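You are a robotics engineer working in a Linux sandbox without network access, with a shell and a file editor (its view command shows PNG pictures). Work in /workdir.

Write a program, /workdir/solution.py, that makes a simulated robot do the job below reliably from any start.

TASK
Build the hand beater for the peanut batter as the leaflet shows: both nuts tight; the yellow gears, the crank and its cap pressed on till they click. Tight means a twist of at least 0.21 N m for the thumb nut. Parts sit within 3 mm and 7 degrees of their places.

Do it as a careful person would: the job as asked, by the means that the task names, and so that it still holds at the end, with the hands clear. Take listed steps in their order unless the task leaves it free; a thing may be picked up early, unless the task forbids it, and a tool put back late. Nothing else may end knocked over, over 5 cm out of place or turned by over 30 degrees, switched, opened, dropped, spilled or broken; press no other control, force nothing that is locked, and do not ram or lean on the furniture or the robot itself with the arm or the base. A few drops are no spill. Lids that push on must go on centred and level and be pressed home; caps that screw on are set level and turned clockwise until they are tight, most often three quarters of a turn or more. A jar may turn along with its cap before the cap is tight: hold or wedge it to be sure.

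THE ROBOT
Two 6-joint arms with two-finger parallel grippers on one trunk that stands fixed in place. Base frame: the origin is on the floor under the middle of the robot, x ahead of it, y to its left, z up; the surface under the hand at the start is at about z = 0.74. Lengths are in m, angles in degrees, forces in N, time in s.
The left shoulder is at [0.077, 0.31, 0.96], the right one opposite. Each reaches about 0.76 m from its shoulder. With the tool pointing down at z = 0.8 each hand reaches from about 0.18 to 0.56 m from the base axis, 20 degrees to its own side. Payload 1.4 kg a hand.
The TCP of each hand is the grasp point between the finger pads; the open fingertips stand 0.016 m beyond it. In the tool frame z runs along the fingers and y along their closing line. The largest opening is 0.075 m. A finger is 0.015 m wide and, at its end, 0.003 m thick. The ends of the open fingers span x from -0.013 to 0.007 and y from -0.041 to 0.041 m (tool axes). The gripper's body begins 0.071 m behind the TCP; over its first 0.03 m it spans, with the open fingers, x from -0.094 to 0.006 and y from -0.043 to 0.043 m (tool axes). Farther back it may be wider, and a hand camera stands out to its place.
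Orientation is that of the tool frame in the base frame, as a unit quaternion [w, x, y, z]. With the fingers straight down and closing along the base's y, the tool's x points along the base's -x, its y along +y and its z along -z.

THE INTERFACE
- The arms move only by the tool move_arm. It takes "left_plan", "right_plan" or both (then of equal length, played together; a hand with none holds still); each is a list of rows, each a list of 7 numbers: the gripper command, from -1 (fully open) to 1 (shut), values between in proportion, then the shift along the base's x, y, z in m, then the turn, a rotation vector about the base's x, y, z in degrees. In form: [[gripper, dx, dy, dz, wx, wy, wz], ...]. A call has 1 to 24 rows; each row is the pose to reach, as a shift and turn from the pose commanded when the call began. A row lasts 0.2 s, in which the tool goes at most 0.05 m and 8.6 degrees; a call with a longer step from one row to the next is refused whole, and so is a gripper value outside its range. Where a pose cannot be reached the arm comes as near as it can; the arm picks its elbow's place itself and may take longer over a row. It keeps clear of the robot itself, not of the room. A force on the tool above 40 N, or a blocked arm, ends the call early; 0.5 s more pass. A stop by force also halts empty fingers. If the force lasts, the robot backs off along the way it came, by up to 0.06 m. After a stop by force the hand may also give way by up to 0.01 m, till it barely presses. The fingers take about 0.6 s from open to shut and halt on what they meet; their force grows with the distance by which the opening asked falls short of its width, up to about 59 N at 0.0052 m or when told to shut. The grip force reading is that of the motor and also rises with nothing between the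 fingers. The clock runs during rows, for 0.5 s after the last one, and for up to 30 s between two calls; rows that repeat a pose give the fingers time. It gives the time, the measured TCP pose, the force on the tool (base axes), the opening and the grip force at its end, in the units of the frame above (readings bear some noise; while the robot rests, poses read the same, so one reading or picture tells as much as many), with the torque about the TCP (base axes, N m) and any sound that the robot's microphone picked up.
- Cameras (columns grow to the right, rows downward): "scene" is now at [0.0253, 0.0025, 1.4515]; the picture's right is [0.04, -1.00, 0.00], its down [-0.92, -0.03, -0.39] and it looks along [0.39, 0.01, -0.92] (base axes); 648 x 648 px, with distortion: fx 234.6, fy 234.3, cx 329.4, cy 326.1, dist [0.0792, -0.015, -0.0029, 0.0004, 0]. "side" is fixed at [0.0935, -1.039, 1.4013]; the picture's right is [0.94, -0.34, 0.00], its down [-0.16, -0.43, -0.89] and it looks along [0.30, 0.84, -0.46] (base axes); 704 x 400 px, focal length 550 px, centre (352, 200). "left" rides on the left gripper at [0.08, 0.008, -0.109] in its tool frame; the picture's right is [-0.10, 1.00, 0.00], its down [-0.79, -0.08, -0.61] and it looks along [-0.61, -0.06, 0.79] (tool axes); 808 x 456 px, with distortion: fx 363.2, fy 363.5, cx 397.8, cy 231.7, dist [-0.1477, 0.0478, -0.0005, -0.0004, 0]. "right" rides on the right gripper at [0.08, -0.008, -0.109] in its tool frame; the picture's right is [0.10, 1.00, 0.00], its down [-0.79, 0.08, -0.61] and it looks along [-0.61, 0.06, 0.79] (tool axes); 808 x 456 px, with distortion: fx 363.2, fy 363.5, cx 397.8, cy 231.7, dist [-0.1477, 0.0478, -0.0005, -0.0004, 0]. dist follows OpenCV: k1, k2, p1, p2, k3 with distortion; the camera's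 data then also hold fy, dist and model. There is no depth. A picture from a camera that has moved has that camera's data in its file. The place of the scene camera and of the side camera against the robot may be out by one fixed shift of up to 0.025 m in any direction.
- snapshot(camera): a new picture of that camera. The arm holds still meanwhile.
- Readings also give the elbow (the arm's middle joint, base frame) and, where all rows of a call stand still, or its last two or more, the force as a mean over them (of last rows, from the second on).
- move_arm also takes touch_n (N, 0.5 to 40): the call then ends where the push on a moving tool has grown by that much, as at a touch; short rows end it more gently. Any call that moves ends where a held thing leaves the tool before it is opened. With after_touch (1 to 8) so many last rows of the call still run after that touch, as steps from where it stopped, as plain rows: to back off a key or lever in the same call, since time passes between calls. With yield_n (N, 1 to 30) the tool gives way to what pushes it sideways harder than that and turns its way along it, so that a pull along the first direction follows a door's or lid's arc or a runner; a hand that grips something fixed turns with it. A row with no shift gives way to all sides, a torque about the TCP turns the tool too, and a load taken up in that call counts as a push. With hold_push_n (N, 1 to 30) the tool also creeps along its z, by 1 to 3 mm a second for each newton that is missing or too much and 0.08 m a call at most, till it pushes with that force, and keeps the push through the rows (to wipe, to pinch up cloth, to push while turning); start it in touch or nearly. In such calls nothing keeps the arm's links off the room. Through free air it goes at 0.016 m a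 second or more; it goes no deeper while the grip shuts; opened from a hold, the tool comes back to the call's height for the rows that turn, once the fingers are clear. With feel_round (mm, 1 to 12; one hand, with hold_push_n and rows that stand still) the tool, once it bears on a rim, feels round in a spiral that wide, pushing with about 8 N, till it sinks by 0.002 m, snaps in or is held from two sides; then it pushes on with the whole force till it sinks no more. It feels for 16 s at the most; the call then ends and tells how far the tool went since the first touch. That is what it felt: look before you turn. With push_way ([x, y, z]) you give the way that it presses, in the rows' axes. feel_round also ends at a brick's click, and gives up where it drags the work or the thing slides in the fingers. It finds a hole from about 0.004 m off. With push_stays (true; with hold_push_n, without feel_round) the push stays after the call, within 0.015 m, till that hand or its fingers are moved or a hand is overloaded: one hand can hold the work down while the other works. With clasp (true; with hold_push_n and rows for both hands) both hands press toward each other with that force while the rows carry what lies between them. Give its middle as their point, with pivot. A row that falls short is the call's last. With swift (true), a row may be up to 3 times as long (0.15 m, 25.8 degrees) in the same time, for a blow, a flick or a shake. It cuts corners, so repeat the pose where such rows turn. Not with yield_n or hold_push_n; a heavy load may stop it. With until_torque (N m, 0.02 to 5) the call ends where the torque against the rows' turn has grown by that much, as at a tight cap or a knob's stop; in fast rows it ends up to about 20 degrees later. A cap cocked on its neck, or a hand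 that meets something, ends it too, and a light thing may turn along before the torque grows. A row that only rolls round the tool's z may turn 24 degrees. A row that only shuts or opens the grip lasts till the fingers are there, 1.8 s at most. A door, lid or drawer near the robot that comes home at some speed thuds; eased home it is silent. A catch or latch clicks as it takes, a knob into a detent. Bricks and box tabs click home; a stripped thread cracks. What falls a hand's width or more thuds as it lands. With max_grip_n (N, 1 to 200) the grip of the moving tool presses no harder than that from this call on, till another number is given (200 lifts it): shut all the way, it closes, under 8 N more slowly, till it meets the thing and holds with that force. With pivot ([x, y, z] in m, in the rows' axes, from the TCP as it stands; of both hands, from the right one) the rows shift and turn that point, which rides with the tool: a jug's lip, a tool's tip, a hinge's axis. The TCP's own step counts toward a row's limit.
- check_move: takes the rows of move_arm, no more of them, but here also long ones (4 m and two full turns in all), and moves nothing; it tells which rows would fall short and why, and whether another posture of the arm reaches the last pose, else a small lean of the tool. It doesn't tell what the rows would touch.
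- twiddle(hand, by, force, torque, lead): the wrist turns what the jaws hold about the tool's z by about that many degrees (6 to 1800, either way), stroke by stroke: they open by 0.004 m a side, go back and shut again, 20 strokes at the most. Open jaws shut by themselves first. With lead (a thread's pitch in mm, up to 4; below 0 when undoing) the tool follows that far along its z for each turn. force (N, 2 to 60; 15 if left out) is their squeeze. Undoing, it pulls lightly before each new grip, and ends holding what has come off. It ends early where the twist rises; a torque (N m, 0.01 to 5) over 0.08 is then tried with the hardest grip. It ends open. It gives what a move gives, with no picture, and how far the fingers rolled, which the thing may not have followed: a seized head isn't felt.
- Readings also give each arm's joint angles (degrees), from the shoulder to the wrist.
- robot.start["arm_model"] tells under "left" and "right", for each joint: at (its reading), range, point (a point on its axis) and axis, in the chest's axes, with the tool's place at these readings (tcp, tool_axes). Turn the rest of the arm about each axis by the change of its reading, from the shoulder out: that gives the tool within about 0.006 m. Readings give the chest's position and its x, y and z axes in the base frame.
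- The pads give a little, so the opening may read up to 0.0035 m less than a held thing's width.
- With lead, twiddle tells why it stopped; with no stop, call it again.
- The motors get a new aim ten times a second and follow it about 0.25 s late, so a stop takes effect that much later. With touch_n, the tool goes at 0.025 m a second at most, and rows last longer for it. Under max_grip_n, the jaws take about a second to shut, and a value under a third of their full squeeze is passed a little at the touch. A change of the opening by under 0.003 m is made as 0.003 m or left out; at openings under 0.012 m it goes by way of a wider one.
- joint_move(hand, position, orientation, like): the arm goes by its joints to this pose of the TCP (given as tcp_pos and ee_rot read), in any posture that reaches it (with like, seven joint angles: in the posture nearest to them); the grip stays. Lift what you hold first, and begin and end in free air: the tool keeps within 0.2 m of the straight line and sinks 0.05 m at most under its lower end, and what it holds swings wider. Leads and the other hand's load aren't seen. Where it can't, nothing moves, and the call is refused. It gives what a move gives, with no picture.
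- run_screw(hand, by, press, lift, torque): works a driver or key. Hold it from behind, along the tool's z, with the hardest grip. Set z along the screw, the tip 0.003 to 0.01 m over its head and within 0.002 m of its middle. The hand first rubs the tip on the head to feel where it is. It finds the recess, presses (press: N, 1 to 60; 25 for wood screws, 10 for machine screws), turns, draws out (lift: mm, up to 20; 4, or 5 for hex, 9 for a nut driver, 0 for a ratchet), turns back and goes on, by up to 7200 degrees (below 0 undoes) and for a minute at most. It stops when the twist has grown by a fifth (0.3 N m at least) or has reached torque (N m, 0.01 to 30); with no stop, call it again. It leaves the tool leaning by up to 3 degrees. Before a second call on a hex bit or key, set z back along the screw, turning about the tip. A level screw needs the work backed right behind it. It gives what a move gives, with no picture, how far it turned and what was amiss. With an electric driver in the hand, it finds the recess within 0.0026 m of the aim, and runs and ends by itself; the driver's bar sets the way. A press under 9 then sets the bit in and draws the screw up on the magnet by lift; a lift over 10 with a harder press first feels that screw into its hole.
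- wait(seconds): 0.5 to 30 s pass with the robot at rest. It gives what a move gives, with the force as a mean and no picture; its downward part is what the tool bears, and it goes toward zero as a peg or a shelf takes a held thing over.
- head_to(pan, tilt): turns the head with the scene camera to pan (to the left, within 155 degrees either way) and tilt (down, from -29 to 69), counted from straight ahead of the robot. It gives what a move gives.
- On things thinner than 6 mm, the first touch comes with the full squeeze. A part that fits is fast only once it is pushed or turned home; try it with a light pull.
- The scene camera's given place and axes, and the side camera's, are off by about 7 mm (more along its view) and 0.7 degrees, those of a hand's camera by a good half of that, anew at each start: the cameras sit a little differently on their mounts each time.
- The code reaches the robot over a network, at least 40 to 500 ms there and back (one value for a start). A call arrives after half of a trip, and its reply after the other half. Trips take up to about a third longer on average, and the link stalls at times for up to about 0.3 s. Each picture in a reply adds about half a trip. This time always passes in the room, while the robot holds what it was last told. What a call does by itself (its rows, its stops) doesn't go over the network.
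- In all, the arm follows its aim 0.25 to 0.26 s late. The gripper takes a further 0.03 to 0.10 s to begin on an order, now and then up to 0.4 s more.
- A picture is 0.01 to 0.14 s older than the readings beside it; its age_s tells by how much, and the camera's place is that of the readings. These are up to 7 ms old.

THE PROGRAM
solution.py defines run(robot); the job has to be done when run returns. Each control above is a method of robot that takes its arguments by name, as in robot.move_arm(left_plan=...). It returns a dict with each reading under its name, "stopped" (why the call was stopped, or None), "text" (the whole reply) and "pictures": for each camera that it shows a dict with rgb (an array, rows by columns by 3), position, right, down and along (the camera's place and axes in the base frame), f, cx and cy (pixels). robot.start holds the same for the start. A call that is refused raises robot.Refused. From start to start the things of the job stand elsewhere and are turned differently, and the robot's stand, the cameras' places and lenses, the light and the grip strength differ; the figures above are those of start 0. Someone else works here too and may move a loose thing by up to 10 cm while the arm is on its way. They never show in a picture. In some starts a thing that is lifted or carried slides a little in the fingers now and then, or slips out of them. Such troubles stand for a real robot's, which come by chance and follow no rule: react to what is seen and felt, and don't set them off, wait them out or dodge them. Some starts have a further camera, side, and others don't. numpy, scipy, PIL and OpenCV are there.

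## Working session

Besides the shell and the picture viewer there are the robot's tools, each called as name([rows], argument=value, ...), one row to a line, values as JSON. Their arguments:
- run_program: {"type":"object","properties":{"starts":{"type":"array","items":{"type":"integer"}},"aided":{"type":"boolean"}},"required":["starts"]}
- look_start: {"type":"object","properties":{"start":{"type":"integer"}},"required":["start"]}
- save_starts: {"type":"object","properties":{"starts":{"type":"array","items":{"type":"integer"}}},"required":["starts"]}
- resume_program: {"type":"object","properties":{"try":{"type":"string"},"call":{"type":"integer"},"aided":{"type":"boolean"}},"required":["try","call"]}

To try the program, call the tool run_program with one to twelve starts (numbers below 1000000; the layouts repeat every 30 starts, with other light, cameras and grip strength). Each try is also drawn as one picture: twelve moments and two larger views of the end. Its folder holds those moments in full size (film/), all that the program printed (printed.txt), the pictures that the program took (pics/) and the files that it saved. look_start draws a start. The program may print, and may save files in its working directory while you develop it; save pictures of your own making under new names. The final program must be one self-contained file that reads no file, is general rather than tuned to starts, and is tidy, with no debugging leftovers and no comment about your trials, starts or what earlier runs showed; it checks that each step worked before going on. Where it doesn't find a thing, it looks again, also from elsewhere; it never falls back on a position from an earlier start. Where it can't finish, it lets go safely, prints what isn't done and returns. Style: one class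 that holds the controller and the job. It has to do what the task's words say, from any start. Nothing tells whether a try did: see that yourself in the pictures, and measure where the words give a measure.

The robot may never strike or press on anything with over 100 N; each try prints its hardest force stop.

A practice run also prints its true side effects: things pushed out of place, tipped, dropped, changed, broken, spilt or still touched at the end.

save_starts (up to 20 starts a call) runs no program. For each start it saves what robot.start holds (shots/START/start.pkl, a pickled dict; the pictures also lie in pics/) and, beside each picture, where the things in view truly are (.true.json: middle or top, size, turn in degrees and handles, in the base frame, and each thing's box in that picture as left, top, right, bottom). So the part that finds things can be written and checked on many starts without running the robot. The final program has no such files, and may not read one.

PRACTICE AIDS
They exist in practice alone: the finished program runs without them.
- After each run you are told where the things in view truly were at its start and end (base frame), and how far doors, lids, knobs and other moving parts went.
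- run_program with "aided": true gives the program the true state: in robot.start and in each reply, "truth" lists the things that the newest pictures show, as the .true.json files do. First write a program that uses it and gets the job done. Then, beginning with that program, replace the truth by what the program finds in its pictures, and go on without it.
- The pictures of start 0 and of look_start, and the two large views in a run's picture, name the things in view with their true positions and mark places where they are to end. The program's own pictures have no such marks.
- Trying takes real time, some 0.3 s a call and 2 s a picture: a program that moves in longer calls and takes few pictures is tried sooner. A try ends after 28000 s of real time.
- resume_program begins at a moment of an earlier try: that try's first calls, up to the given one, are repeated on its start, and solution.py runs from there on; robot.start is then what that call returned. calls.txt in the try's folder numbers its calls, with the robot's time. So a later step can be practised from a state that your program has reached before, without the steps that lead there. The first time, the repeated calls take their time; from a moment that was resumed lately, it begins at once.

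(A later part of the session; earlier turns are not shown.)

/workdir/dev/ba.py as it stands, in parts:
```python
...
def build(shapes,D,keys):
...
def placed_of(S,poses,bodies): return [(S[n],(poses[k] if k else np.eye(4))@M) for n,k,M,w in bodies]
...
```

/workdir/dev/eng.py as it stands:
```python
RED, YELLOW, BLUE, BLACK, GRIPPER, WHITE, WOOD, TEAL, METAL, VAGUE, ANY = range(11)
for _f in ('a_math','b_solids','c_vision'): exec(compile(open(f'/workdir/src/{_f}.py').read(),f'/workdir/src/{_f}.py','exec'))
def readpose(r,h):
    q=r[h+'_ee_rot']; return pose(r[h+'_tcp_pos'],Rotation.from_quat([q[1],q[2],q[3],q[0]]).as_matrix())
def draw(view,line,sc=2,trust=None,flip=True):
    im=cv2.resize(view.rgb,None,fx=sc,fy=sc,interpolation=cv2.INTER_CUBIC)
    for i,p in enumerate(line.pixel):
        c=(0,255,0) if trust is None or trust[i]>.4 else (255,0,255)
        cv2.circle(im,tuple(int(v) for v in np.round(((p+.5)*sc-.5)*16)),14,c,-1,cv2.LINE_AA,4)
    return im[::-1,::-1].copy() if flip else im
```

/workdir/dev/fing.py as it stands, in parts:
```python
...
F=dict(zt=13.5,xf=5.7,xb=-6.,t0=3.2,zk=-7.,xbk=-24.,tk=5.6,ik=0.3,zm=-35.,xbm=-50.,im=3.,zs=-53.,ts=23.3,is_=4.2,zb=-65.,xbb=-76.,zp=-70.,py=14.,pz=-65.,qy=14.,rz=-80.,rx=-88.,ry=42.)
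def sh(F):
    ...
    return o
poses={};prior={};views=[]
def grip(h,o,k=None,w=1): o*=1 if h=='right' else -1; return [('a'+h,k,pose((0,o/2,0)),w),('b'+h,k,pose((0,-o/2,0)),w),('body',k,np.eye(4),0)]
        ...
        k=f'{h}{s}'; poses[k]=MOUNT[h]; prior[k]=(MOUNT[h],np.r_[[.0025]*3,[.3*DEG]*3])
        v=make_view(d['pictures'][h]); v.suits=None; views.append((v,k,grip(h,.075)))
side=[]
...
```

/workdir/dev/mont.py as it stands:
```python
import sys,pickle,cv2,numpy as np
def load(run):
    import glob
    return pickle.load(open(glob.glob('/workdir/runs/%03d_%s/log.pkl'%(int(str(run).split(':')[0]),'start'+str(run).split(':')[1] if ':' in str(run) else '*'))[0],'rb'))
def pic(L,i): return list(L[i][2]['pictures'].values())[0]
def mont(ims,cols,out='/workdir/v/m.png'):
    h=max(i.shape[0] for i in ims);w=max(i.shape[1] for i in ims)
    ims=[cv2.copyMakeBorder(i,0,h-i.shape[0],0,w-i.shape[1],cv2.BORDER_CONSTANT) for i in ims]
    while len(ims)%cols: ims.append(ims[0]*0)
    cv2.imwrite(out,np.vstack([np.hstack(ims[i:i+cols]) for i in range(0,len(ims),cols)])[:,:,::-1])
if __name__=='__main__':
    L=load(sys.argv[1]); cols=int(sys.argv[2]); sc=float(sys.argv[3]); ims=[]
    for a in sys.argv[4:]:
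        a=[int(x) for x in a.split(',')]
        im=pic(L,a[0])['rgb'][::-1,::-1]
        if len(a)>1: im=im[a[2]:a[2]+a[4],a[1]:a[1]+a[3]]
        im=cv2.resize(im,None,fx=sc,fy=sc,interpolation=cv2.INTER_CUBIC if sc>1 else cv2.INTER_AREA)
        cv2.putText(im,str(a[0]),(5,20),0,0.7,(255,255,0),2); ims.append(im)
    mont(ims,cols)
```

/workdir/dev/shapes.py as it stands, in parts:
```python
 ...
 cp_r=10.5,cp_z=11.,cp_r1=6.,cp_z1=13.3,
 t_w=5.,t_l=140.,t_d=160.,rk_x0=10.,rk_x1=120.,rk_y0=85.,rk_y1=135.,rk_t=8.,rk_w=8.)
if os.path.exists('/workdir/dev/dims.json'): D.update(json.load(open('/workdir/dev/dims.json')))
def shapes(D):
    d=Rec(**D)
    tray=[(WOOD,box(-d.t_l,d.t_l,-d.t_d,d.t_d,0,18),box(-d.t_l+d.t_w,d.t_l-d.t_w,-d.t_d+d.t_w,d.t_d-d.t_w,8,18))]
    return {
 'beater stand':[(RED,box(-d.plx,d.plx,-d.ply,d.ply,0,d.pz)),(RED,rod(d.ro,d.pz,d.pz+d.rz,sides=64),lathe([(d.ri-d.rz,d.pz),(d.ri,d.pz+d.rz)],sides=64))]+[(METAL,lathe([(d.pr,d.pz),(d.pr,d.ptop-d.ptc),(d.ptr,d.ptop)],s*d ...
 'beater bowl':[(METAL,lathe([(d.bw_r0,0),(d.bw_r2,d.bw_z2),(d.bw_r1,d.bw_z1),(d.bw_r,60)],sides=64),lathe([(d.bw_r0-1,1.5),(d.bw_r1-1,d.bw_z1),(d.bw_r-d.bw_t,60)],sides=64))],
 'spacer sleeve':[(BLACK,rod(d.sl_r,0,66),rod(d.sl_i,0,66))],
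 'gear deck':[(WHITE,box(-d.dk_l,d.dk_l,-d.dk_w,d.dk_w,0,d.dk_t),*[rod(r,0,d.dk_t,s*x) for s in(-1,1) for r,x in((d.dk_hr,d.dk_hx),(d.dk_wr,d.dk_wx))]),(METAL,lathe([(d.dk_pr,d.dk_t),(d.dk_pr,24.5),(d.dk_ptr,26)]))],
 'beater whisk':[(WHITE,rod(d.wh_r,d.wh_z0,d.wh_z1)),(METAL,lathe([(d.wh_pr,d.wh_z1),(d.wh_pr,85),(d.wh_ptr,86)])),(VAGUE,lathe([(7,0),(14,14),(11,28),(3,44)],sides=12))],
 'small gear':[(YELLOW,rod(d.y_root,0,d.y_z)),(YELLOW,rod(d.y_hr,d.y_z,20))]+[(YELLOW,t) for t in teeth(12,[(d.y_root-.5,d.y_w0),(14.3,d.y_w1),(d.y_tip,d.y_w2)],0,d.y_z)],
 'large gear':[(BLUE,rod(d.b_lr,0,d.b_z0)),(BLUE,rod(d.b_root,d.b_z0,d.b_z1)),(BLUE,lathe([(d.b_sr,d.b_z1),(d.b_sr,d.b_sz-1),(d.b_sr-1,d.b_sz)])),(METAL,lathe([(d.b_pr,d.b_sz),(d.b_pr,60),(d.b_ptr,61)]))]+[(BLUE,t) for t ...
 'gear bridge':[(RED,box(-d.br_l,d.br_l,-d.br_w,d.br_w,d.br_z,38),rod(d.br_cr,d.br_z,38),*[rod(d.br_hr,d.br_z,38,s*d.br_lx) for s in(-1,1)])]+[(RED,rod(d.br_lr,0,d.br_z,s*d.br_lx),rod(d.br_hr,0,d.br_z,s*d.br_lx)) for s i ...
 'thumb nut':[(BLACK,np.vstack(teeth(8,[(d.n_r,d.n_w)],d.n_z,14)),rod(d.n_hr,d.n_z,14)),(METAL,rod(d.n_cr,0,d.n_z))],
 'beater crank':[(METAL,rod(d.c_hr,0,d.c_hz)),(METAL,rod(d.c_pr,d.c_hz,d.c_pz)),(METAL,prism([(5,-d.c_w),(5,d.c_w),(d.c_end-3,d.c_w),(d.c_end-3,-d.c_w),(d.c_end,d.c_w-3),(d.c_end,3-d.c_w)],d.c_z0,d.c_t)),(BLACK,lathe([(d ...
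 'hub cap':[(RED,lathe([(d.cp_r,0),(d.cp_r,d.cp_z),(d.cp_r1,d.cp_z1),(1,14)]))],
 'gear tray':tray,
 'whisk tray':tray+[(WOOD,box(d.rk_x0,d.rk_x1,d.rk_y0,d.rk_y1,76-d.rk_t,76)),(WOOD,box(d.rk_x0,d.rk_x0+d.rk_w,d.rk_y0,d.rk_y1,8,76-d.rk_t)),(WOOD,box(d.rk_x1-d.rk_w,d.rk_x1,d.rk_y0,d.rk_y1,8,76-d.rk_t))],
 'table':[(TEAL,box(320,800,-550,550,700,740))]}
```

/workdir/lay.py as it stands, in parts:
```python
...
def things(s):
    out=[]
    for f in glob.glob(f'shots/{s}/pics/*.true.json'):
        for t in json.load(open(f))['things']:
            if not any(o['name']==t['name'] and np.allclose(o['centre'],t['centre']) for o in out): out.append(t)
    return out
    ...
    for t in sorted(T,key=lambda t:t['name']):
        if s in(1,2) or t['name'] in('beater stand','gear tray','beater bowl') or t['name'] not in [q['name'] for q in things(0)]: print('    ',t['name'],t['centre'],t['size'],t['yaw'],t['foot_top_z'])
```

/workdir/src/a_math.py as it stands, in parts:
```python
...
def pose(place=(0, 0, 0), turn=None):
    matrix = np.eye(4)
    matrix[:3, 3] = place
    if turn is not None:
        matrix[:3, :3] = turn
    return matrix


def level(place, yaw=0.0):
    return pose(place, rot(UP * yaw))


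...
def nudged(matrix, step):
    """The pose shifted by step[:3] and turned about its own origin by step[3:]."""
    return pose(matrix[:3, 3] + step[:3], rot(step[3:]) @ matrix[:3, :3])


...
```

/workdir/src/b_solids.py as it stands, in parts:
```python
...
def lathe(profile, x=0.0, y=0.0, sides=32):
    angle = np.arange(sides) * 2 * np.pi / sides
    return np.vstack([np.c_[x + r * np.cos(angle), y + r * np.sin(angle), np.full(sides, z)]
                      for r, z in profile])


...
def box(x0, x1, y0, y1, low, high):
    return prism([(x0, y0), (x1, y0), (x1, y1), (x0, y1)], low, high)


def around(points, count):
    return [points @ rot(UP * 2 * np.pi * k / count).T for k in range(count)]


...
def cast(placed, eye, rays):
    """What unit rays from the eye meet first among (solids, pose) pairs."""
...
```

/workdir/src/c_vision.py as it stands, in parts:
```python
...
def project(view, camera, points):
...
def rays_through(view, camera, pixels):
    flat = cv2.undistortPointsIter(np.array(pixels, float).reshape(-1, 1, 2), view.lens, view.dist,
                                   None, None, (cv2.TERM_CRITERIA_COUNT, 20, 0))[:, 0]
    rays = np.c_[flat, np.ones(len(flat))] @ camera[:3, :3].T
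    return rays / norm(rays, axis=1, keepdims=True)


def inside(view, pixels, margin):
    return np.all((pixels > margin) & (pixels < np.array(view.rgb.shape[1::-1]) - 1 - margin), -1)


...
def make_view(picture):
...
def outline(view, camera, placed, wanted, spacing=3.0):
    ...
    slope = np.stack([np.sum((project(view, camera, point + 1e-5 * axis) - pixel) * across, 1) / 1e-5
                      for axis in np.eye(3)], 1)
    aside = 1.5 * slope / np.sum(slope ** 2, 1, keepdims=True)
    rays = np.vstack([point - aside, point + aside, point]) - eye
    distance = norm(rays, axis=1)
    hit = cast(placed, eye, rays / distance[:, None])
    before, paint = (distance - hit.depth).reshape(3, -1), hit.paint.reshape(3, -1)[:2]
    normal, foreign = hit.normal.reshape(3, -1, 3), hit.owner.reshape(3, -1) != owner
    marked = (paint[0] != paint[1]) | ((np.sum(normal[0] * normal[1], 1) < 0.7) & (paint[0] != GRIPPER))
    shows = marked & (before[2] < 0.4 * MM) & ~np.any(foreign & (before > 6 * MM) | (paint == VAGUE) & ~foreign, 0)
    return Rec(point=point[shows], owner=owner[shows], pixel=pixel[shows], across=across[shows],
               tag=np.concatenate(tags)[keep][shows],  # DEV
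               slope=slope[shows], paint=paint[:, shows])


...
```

View /workdir/v/m.png

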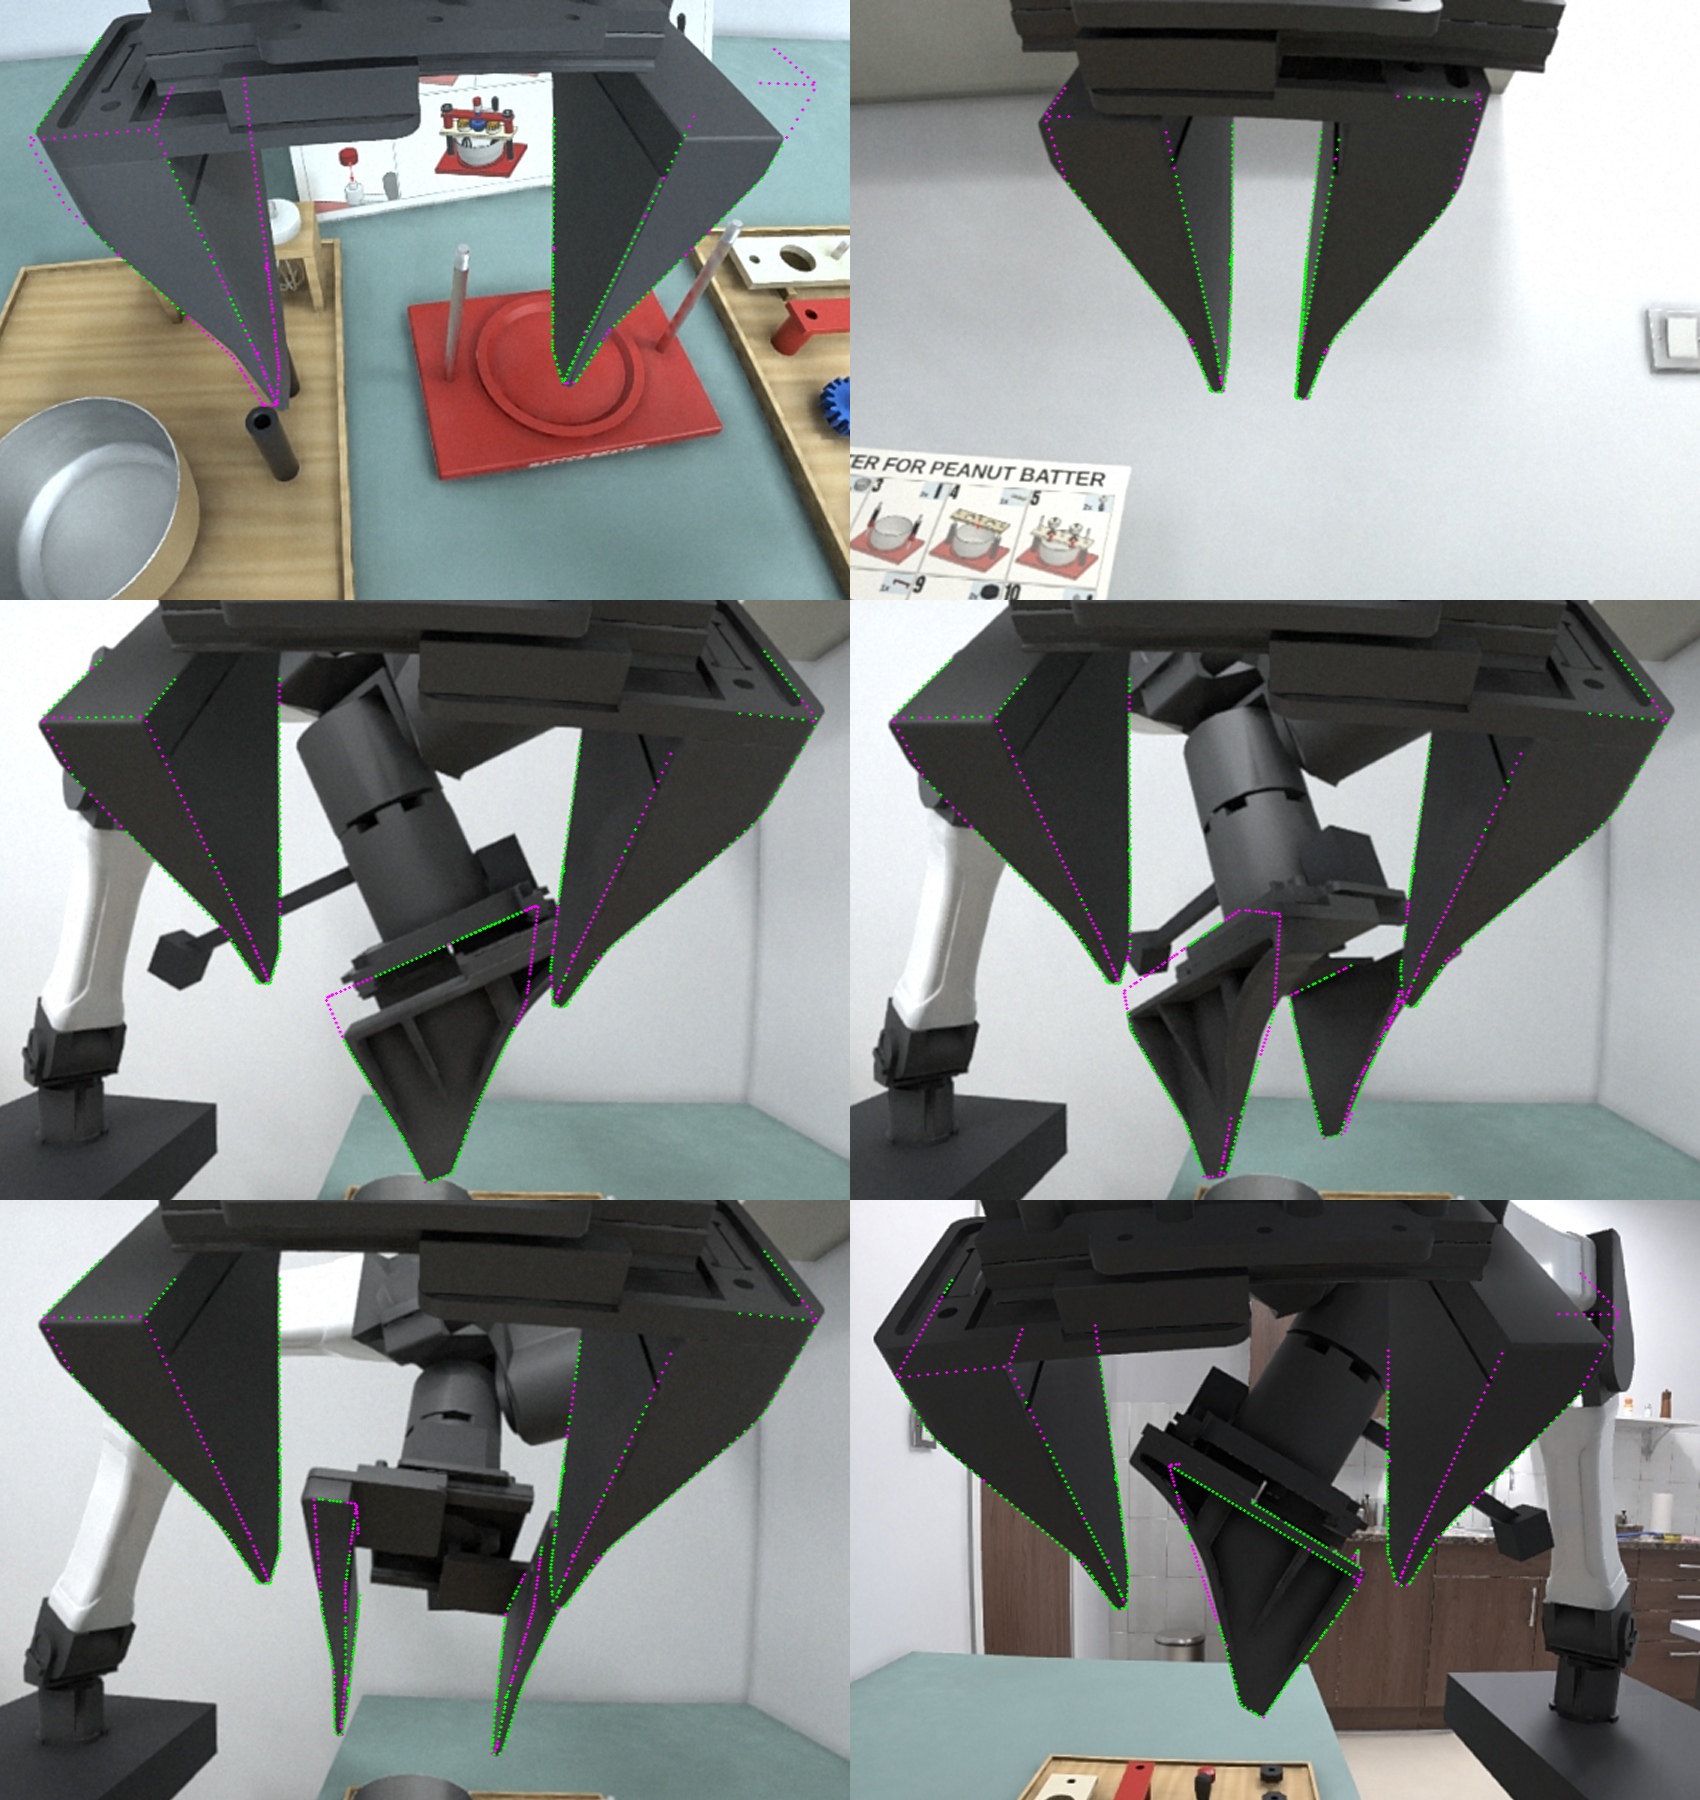

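```bash
cd /workdir; python3 - <<'E'
s=open('src/c_vision.py').read()
s=s.replace("~np.any(foreign & (before > 6 * MM) | (paint == VAGUE) & ~foreign, 0)","~np.any(foreign & (before > 6 * MM), 0)")
s=s.replace("marked = (paint[0] != paint[1]) | ((np.sum(normal[0] * normal[1], 1) < 0.7) & (paint[0] != GRIPPER))","marked = (paint[0] != paint[1]) | (np.sum(normal[0] * normal[1], 1) < 0.7)\n    marked &= ~np.all((paint == GRIPPER) | (paint == VAGUE), 0)")
open('src/c_vision.py','w').write(s)
E
python3 dev/fing.py | tail -5
```

```text
0.6944051014742415 {'zt': 15.1, 'xf': 4.1, 'xb': -7.3, 't0': 3.2, 'zk': -8.1, 'xbk': -24.8, 'tk': 6.9, 'ik': -0.0, 'zm': -35.0, 'xbm': -50.0, 'im': 3.0, 'zs': -49.9, 'ts': 24.2, 'is_': 5.6, 'zb': -63.0, 'xbb': -82.6, 'zp': -70.1, 'py': 13.1, 'pz': -65.0, 'qy': 14.0, 'rz': -80.0, 'rx': -88.0, 'ry': 42.0}
[-0.77  0.85  0.88  0.15 -0.41 -0.06] [ 0.69 -0.42 -0.86 -0.23 -0.46  0.05] [3.36 2.05 4.37 0.29 0.23 0.2 ] [ 8.51  8.1  16.18  0.65  0.94  0.57] [0.27 0.24 0.34 0.06 0.1  0.09] [0.24 0.08 0.31 0.02 0.04 0.03]
[0.75 0.74 0.72 0.73 0.74 0.76 0.74 0.76 0.71 0.77 0.71 0.71 0.71 0.76 0.74 0.74 0.75 0.76 0.75 0.65 0.76 0.75 0.76 0.74 0.71 0.73 0.73 0.77 0.74 0.74 0.74 0.76 0.66 0.72 0.74 0.74 0.69 0.75 0.72
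 0.76 0.71 0.75 0.72 0.72 0.71 0.71 0.75 0.73 0.74 0.73 0.73 0.75 0.72 0.74 0.74 0.76 0.73 0.75 0.73 0.74 0.74 0.74 0.71 0.71 0.58 0.1  0.74 0.75 0.73 0.72 0.71 0.65 0.15 0.74 0.76 0.76 0.74 0.72
 0.64 0.16 0.76 0.75 0.72 0.7  0.67 0.63 0.16 0.74 0.67 0.7  0.72 0.72 0.75 0.6  0.61 0.58 0.6  0.65 0.69 0.69 0.68 0.67 0.69 0.66 0.65 0.62 0.62 0.66]
```

```bash
cd /workdir; cat >> dev/fing.py <<'E'
V2=[];pr={}
for i in range(60,88):
    v,ck,B=views[i]; B2=[]
    for j,b in enumerate(B[:2]):
        k=f'f{i}_{j}'; poses[k]=np.eye(4); pr[k]=(np.eye(4),np.array([1e-6,.003,1e-6,1e-6,1e-6,1e-6])); B2.append((b[0],k,b[2],1))
    V2.append((v,ck,B2+B[2:]))
for reach in(10,6,3): ls,sd=ba(sh,F,[],poses,pr,V2,reach,[reach/2,reach/3,reach/4])
for reach in(4,4,3,3,3): ls,sd=ba(sh,F,list(F),poses,{**prior,**pr},V2+views[:60]+side,reach,[2,1.5,1,.7,.7])
for i in range(60,74): print(views[i][2][0][2][1,3]*2e3,np.array([poses[f'f{i}_{j}'][1,3]*1e3 for j in(0,1)]),ls[i-60].trust.mean().round(2))
print({k:round(v,1) for k,v in F.items()})
E=np.array([gap(poses[f'{h}{s}'],MOUNT[h]) for h in MOUNT for s in range(30)])/np.r_[[MM]*3,[DEG]*3]
Ec=np.vstack([E[:30,:3]@MOUNT['left'][:3,:3],E[30:,:3]@MOUNT['right'][:3,:3]])
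print(E[:30].mean(0),E[30:].mean(0),E.std(0),Ec.mean(0),Ec.std(0),np.abs(Ec).max(0))
pickle.dump((F,poses),open('dev/fing.pkl','wb'))
V=V2+views[:60]+side
mont([draw(V[i][0],ls[i],1.5,ls[i].trust)[:600,200:1050] for i in(30,5,nv,nv+5)],2)
E
python3 dev/fing.py | tail -16
```

```text
75.0 [0.04 0.01] 0.74
56.0 [ 0.05 -0.05] 0.75
38.0 [ 0.08 -0.08] 0.72
19.0 [ 0.12 -0.19] 0.69
8.0 [ 0.11 -0.59] 0.62
0.0 [-1.27  1.46] 0.57
75.0 [0.04 0.  ] 0.74
-75.0 [-0.02 -0.  ] 0.75
-56.0 [-0.03  0.07] 0.74
-38.0 [-0.05  0.09] 0.73
-19.0 [-0.09  0.12] 0.71
-8.0 [-0.1   0.46] 0.65
-0.0 [ 1.24 -1.4 ] 0.57
-75.0 [-0.02 -0.  ] 0.75
{'zt': 15.0, 'xf': 4.1, 'xb': -7.5, 't0': 3.0, 'zk': -8.9, 'xbk': -24.5, 'tk': 7.0, 'ik': -0.2, 'zm': -35.0, 'xbm': -50.0, 'im': 3.0, 'zs': -50.0, 'ts': 24.1, 'is_': 5.4, 'zb': -63.1, 'xbb': -82.0, 'zp': -70.2, 'py': 13.1, 'pz': -65.0, 'qy': 14.0, 'rz': -80.0, 'rx': -88.0, 'ry': 42.0}
[-0.94  0.86  0.87  0.15 -0.43 -0.05] [ 0.51 -0.43 -0.87 -0.23 -0.47  0.04] [3.36 2.06 4.35 0.29 0.23 0.19] [0.29 0.12 0.09] [2.07 2.51 4.88] [ 8.12  6.57 15.33]
```

```bash
cd /workdir; cat > dev/scn.py <<'E'
import sys; sys.path.insert(0,'dev'); sys.path.insert(0,'.')
from mont import *; from ba import *; from shapes import *; import lay, itertools
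np.set_printoptions(precision=2,suppress=True,linewidth=200)
F,fp=pickle.load(open('dev/fing.pkl','rb'))
src=open('dev/fing.py').read(); exec(src[src.index('def sh('):src.index('poses={}')])
FS=sh(F)
def allsh(D): return {**shapes(D),**FS}
S,_=build(allsh,D,[])
poses={};prior={};views=[];meta=[]
def scene(s,tag):
    T=lay.things(s); B=[]
    if s==0: T.append(dict(name='whisk tray',centre=[.487,.315,0],yaw=-89,foot_top_z=[.74]))
    else: T.append(dict(name='gear tray',centre=[.4525,-.2185,0],yaw=-90,foot_top_z=[.74]))
    for i,t in enumerate(T):
        k=f"{tag}{t['name']}{i}"; P=level([*t['centre'][:2],t['foot_top_z'][0]],t['yaw']*DEG)
        if 'crank' in k: P=P@pose((-.0235,0,0))
        poses[k]=P; prior[k]=(P,np.array([.0005,.0005,1e-4,1e-4,1e-4,(.4 if t['name'] not in('small gear','large gear','thumb nut') else 10)*DEG])); B.append((t['name'],k,np.eye(4),1))
    return B+[('table',None,np.eye(4),0)]
def coarse(v,ck,B):
    for step in(2,1,.5):
        pl=placed_of(S,poses,B[:-3]); C=poses[ck]
        px=np.mgrid[-20:828:6,-20:476:6].reshape(2,-1).T; rays=rays_through(v,C,px); hit=cast(pl,C[:3,3],rays)
        m=hit.paint<=TEAL; X=C[:3,3]+rays[m]*hit.depth[m,None]; p=hit.paint[m]; w=np.where(p<=BLUE,3,1)
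        best=[]
        for r in itertools.product(range(-3,4),repeat=3):
            C2=nudged(C,np.r_[0,0,0,np.array(r)*step*DEG]); u=project(v,C2,X); ok=inside(v,u,0); u=u[ok].astype(int)
            best.append((np.sum(w[ok]*(v.suits[p[ok],u[:,1],u[:,0]]-.5)*(1-v.suits[BLACK,u[:,1],u[:,0]])),r))
        poses[ck]=nudged(C,np.r_[0,0,0,np.array(max(best)[1])*step*DEG])
old=pickle.load(open('dev/scn.pkl','rb'))[0] if os.path.exists('dev/scn.pkl') else {}
for run,s,idx in(('4',0,[2]+list(range(14,55,2))+[60,62,64,66]),('5:0',0,list(range(60,105,2))+list(range(227,272,2))),('5:3',3,list(range(60,105,2))+list(range(227,272,2)))):
    L=load(run); B0=scene(s,run)
    for i in idx:
        n,kw,r=L[i]; h=kw['camera']; v=make_view(r['pictures'][h]); ck=f'c{run}_{i}'; M=fp[f'{h}{s}']
        poses[ck]=v.told@inv(MOUNT[h])@M; prior[ck]=(poses[ck],np.r_[[.01]*3,[4*DEG]*3]); o=.075*(1 if h=='right' else -1)
        B=B0+[('a'+h,ck,inv(M)@pose((0,o/2,0)),0),('b'+h,ck,inv(M)@pose((0,-o/2,0)),0),('body',ck,inv(M),0)]
        if ck not in old: coarse(v,ck,B)
        v.suits=None; views.append((v,ck,B)); meta.append((run,i,h,{k:x for k,x in r.items() if k not in('pictures','truth')},v.told,M))
    del L
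poses.update(old)
def it(reach,keys,blurs=None):
    ls,sd=ba(allsh,D,keys,poses,prior,views,reach,blurs or [reach/2,reach/2,reach/3,reach/4,max(1,reach/8),max(.7,reach/10)],spacing=4)
    print(reach,np.mean([l.trust.mean() for l in ls]),flush=True); return ls,sd
def save(ls,sd):
    pickle.dump((poses,meta,sd,[l.trust.mean() for l in ls]),open('dev/scn.pkl','wb')); json.dump(D,open('dev/dims.json','w'))
    print(np.array([l.trust.mean() for l in ls])); print({k:round(v,1) for k,v in D.items()})
    os.makedirs('v/o',exist_ok=True)
    for (v,ck,B),l in zip(views[:40],ls): cv2.imwrite(f'v/o/{ck}.png',draw(v,l,2,l.trust)[:,:,::-1])
if __name__=='__main__':
    for reach in(20,14,10,6): ls,sd=it(reach,[])
    save(ls,sd)
E
time python3 dev/scn.py; cat > dev/mo.py <<'E'
import sys; sys.path.insert(0,'/workdir/dev')
from mont import *
mont([cv2.resize(cv2.imread(f)[:,:,::-1],None,fx=float(sys.argv[2]),fy=float(sys.argv[2]),interpolation=cv2.INTER_AREA) for f in sys.argv[3:]],int(sys.argv[1]))
E
python3 dev/mo.py 2 0.62 v/o/c4_{14,24,28,46,50,64}.png
```

```text
Traceback (most recent call last):
  File "/workdir/dev/scn.py", line 33, in <module>
    n,kw,r=L[i]; h=kw['camera']; v=make_view(r['pictures'][h]); ck=f'c{run}_{i}'; M=fp[f'{h}{s}']
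                   ~~^^^^^^^^^^
KeyError: 'camera'

real	0m15.132s
user	0m15.904s
sys	0m0.336s
[ WARN:0@0.007] global loadsave.cpp:275 findDecoder imread_('v/o/c4_14.png'): can't open/read file: check file path/integrity
Traceback (most recent call last):
  File "/workdir/dev/mo.py", line 3, in <module>
    mont([cv2.resize(cv2.imread(f)[:,:,::-1],None,fx=float(sys.argv[2]),fy=float(sys.argv[2]),interpolation=cv2.INTER_AREA) for f in sys.argv[3:]],int(sys.argv[1]))
                     ~~~~~~~~~~~~~^^^^^^^^^^
TypeError: 'NoneType' object is not subscriptable
```

```bash
cd /workdir; sed -i 's/list(range(60,105,2))+list(range(227,272,2))/list(range(61,106,2))+list(range(228,273,2))/g' dev/scn.py; time python3 dev/scn.py && python3 dev/mo.py 2 0.62 v/o/c4_{14,24,28,46,50,64}.png
```

```text
20 0.6407283754296387
14 0.6334733339868689
10 0.5941053578896637
6 0.539066016091939
[0.6  0.62 0.57 0.59 0.53 0.57 0.54 0.57 0.56 0.57 0.5  0.53 0.53 0.53 0.6  0.54 0.52 0.48 0.45 0.39 0.53 0.6  0.54 0.56 0.52 0.53 0.57 0.54 0.6  0.6  0.55 0.6  0.56 0.58 0.58 0.54 0.55 0.54 0.56
 0.6  0.51 0.53 0.57 0.56 0.58 0.54 0.56 0.56 0.57 0.58 0.54 0.57 0.58 0.57 0.52 0.53 0.52 0.53 0.55 0.56 0.53 0.52 0.57 0.52 0.54 0.51 0.55 0.57 0.53 0.55 0.55 0.51 0.15 0.51 0.55 0.57 0.52 0.56
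 0.51 0.54 0.52 0.52 0.5  0.51 0.55 0.49 0.49 0.53 0.54 0.55 0.5  0.53 0.5  0.53 0.52 0.53 0.58 0.52 0.57 0.55 0.56 0.56 0.52 0.54 0.52 0.53 0.56 0.54 0.57 0.54 0.54 0.54 0.52 0.57 0.51 0.52 0.51
 0.53]
{'pz': 10.0, 'px': 80.0, 'pr': 4.0, 'ptr': 2.8, 'ptc': 1.5, 'ro': 56.0, 'ri': 52.0, 'rz': 5.0, 'plx': 100.0, 'ply': 70.0, 'ptop': 137.0, 'bw_r': 62.0, 'bw_r1': 61.0, 'bw_z1': 16.0, 'bw_r2': 57.0, 'bw_z2': 6.0, 'bw_r0': 47.0, 'bw_t': 1.0, 'sl_r': 9.0, 'sl_i': 5.0, 'dk_t': 8.0, 'dk_hr': 5.0, 'dk_hx': 80.0, 'dk_wr': 15.0, 'dk_wx': 37.5, 'dk_pr': 4.0, 'dk_ptr': 2.5, 'dk_l': 94.0, 'dk_w': 26.0, 'wh_r': 18.5, 'wh_z0': 64.0, 'wh_z1': 74.0, 'wh_pr': 3.8, 'wh_ptr': 2.8, 'y_root': 11.0, 'y_tip': 16.6, 'y_w0': 1.8, 'y_w1': 1.6, 'y_w2': 0.6, 'y_z': 10.0, 'y_hr': 8.0, 'b_lr': 14.0, 'b_z0': 10.0, 'b_z1': 20.0, 'b_root': 19.0, 'b_tip': 24.4, 'b_w0': 2.0, 'b_w1': 1.6, 'b_w2': 0.7, 'b_sr': 7.0, 'b_sz': 49.0, 'b_pr': 4.0, 'b_ptr': 3.0, 'br_z': 32.0, 'br_lr': 9.0, 'br_lx': 80.0, 'br_hr': 5.0, 'br_cr': 8.0, 'br_l': 92.0, 'br_w': 14.0, 'n_r': 14.0, 'n_w': 1.3, 'n_z': 4.0, 'n_cr': 8.0, 'n_hr': 4.0, 'c_hr': 10.0, 'c_hz': 16.0, 'c_pr': 4.0, 'c_pz': 23.0, 'c_w': 8.0, 'c_t': 4.0, 'c_z0': 0.0, 'c_kx': 48.0, 'c_k0': 6.5, 'c_k1': 9.0, 'c_kz1': 24.0, 'c_k2': 9.0, 'c_kz2': 33.0, 'c_k3': 6.0, 'c_end': 56.0, 'cp_r': 10.5, 'cp_z': 11.0, 'cp_r1': 6.0, 'cp_z1': 13.3, 't_w': 5.0, 't_l': 140.0, 't_d': 160.0, 'rk_x0': 10.0, 'rk_x1': 120.0, 'rk_y0': 85.0, 'rk_y1': 135.0, 'rk_t': 8.0, 'rk_w': 8.0}
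real	1m12.863s
user	1m20.187s
sys	0m1.203s
```

View /workdir/v/m.png

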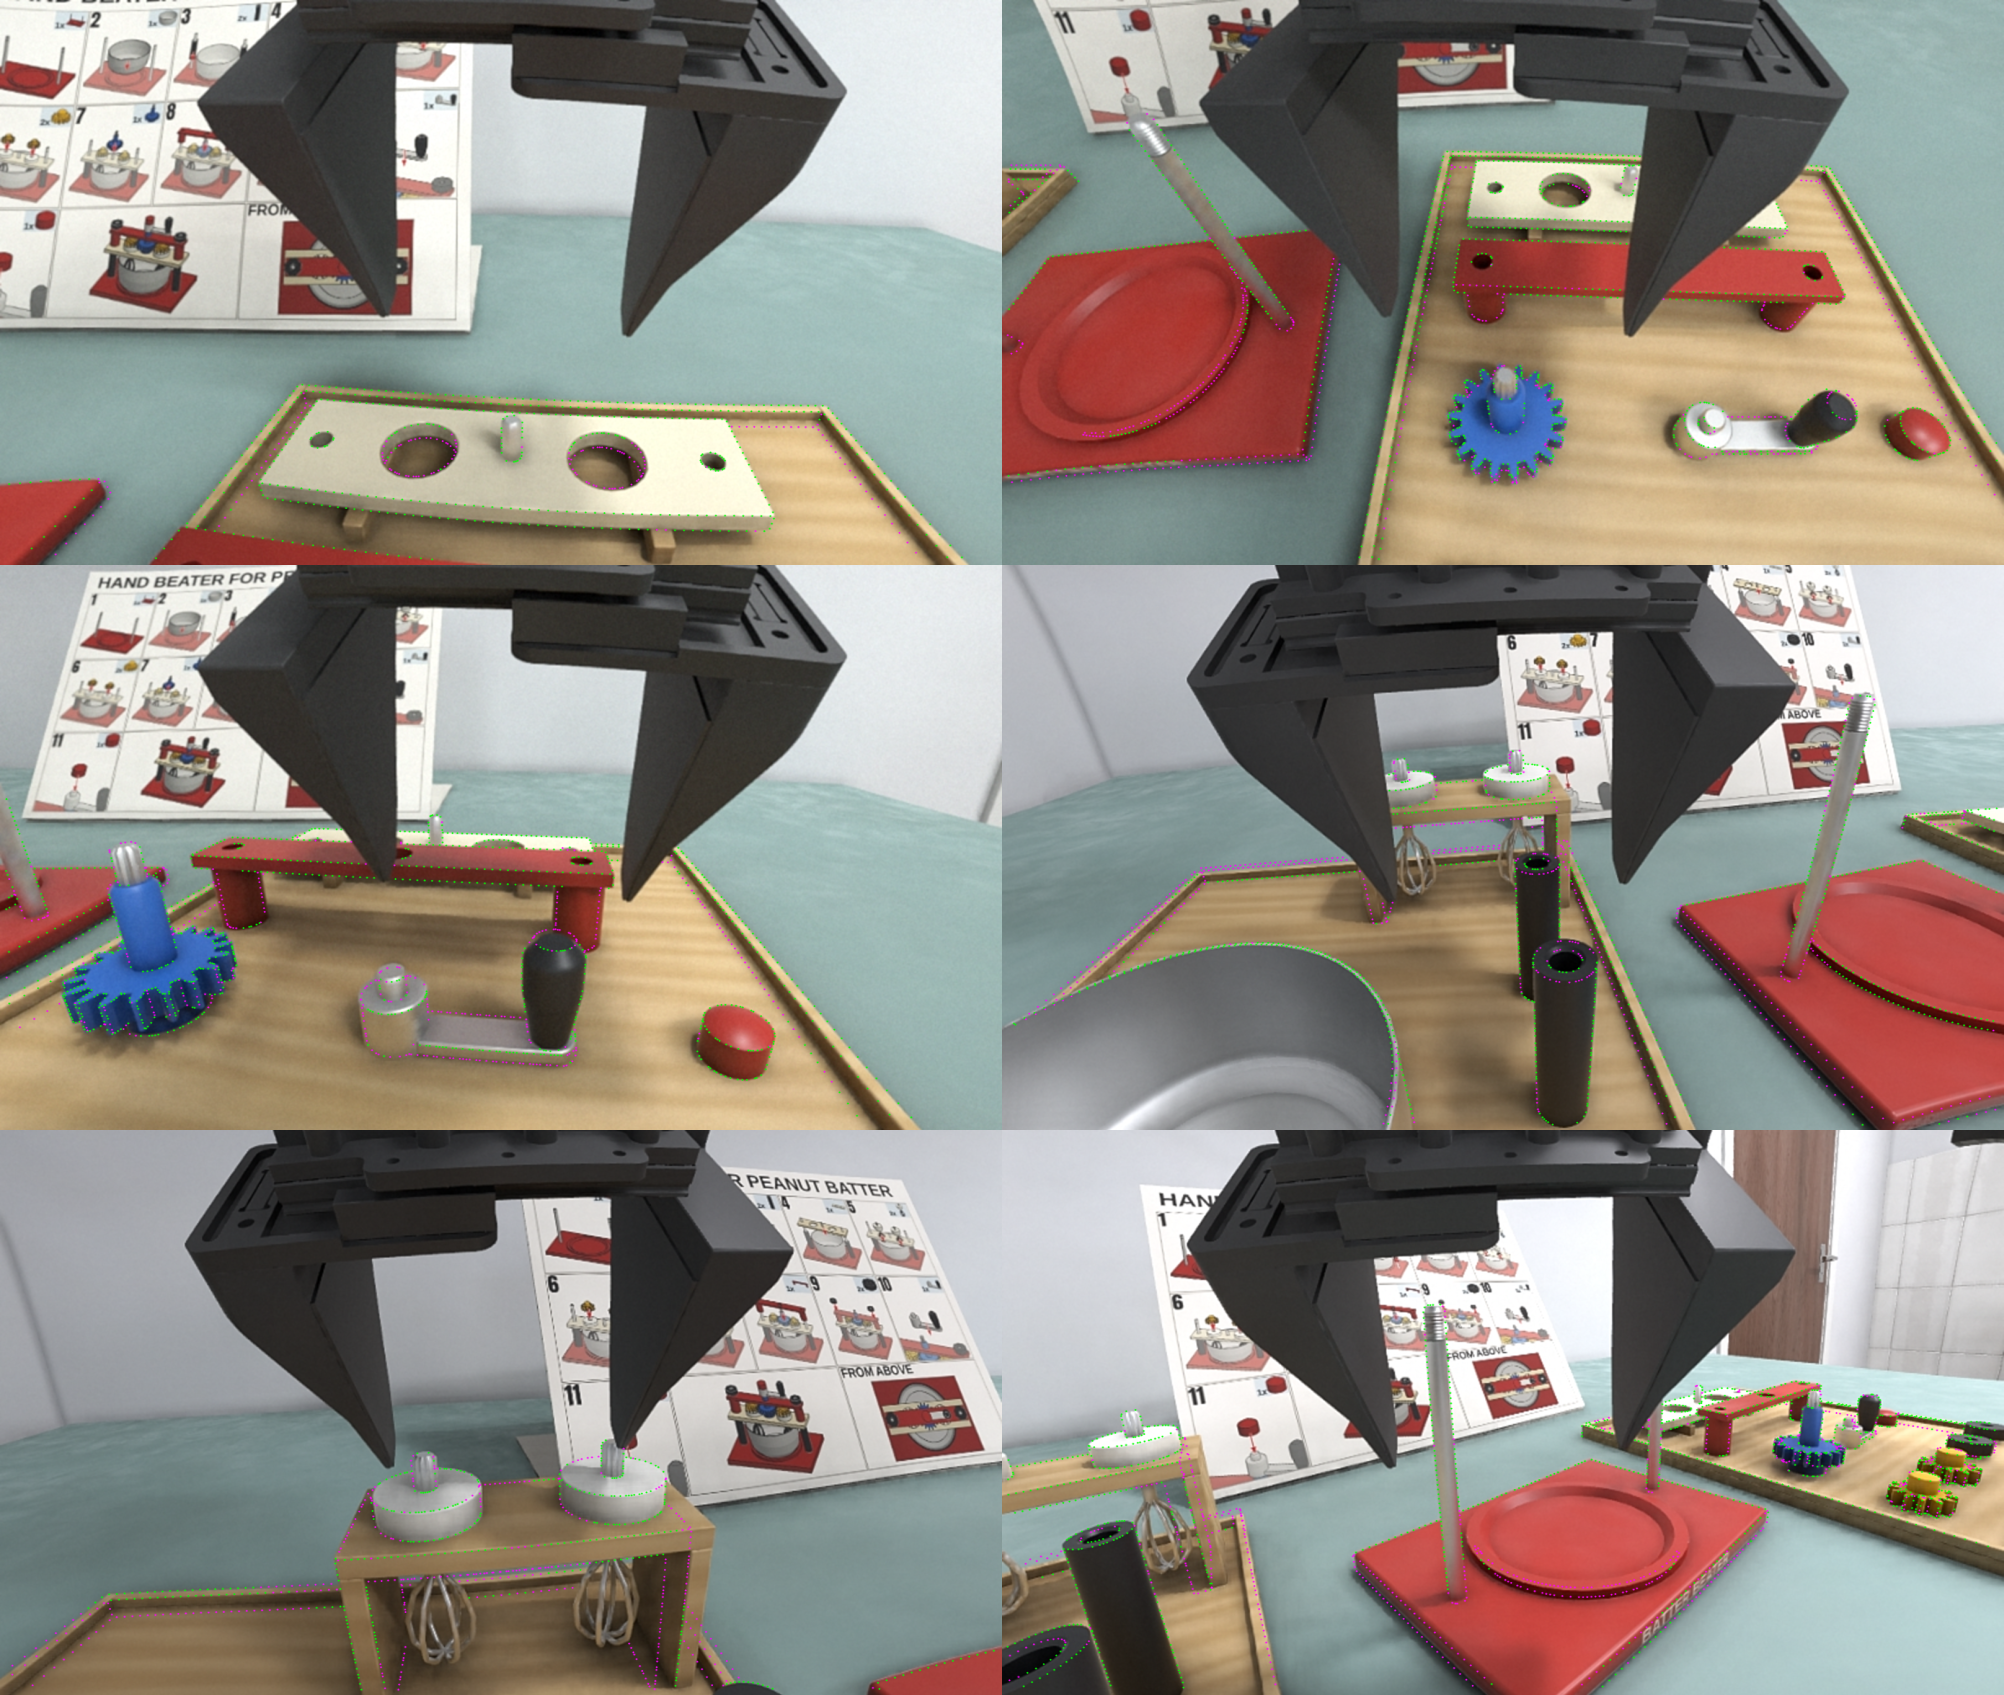

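```bash
cd /workdir; python3 - <<'E'
s=open('src/b_solids.py').read()
s=s.replace('''def around(''','''def slab(half_x, half_y, high, radius):
    """A box on the origin with all its edges rounded."""
    ball = lathe([(radius * np.cos(a), radius * np.sin(a)) for a in np.radians([0, 30, 60, 89])], sides=12)
    corner = ball[np.all(ball[:, :2] > -1e-6, 1)] + np.array([half_x, half_y, high / 2]) - radius
    return np.vstack([corner * sign for sign in box(-1, 1, -1, 1, -1, 1)]) + UP * high / 2


def around(''')
open('src/b_solids.py','w').write(s)
s=open('dev/shapes.py').read()
s=s.replace("box(-d.plx,d.plx,-d.ply,d.ply,0,d.pz)","slab(d.plx,d.ply,d.pz,d.prr)").replace("D=dict(","D=dict(prr=2.,").replace("rk_x0=10.,rk_x1=120.","rk_x0=10.,rk_x1=125.")
open('dev/shapes.py','w').write(s)
s=open('dev/scn.py').read()
s=s.replace("for reach in(20,14,10,6): ls,sd=it(reach,[])","for reach in(10,8,6,5,4,3,3): ls,sd=it(reach,list(D))")
open('dev/scn.py','w').write(s)
E
rm dev/dims.json; time python3 dev/scn.py
```

```text
10 0.615518402899822
8 0.5444847592104357
6 0.43731734078054435
5 0.4185443279340878
4 0.3849551151553844
3 0.4071227820098831
3 0.38831920055547037
[0.43 0.46 0.19 0.35 0.27 0.31 0.32 0.26 0.2  0.29 0.29 0.33 0.29 0.34 0.44 0.56 0.44 0.44 0.32 0.29 0.26 0.37 0.34 0.38 0.36 0.33 0.37 0.45 0.42 0.41 0.43 0.42 0.43 0.41 0.42 0.46 0.45 0.46 0.44
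 0.44 0.48 0.42 0.44 0.37 0.4  0.39 0.41 0.41 0.39 0.44 0.41 0.38 0.43 0.37 0.39 0.35 0.37 0.39 0.37 0.39 0.38 0.38 0.47 0.37 0.39 0.42 0.37 0.4  0.39 0.42 0.4  0.37 0.12 0.46 0.41 0.39 0.46 0.39
 0.44 0.37 0.37 0.47 0.44 0.45 0.46 0.45 0.38 0.43 0.42 0.39 0.39 0.4  0.46 0.38 0.35 0.37 0.42 0.43 0.38 0.38 0.41 0.4  0.4  0.36 0.36 0.38 0.41 0.37 0.37 0.38 0.38 0.42 0.38 0.36 0.35 0.38 0.43
 0.36]
{'prr': 6.1, 'pz': 15.6, 'px': 77.2, 'pr': -6.1, 'ptr': 4.4, 'ptc': 3.2, 'ro': 57.6, 'ri': 55.1, 'rz': -6.8, 'plx': 93.9, 'ply': 68.5, 'ptop': 137.1, 'bw_r': 61.6, 'bw_r1': 59.8, 'bw_z1': 21.4, 'bw_r2': 54.3, 'bw_z2': 8.2, 'bw_r0': 43.2, 'bw_t': -0.9, 'sl_r': 8.1, 'sl_i': 5.2, 'dk_t': 1.8, 'dk_hr': 16.3, 'dk_hx': 89.9, 'dk_wr': 2.7, 'dk_wx': 25.6, 'dk_pr': 0.8, 'dk_ptr': 1.1, 'dk_l': 94.9, 'dk_w': 25.8, 'wh_r': 17.1, 'wh_z0': 65.6, 'wh_z1': 74.4, 'wh_pr': 2.1, 'wh_ptr': -0.2, 'y_root': 8.3, 'y_tip': 13.8, 'y_w0': 0.1, 'y_w1': 2.5, 'y_w2': -0.6, 'y_z': 10.9, 'y_hr': 8.7, 'b_lr': 17.2, 'b_z0': 8.0, 'b_z1': 23.5, 'b_root': 30.0, 'b_tip': 32.9, 'b_w0': 13.0, 'b_w1': -0.3, 'b_w2': 2.4, 'b_sr': 13.3, 'b_sz': 54.9, 'b_pr': 12.9, 'b_ptr': 10.3, 'br_z': 33.2, 'br_lr': 4.8, 'br_lx': 81.0, 'br_hr': 7.9, 'br_cr': 15.8, 'br_l': 95.6, 'br_w': 14.6, 'n_r': 11.3, 'n_w': 0.9, 'n_z': -0.9, 'n_cr': 16.6, 'n_hr': 3.8, 'c_hr': 2.4, 'c_hz': 20.4, 'c_pr': 0.7, 'c_pz': 27.1, 'c_w': 15.3, 'c_t': 8.0, 'c_z0': 8.1, 'c_kx': 52.0, 'c_k0': 9.5, 'c_k1': 8.4, 'c_kz1': 29.3, 'c_k2': 12.9, 'c_kz2': 29.1, 'c_k3': 0.8, 'c_end': 60.6, 'cp_r': 22.0, 'cp_z': 9.8, 'cp_r1': 5.9, 'cp_z1': 12.2, 't_w': 4.7, 't_l': 136.3, 't_d': 157.1, 'rk_x0': 5.4, 'rk_x1': 119.6, 'rk_y0': 88.8, 'rk_y1': 142.7, 'rk_t': 7.3, 'rk_w': 2.4}
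real	0m36.047s
user	1m2.681s
sys	0m1.798s
```

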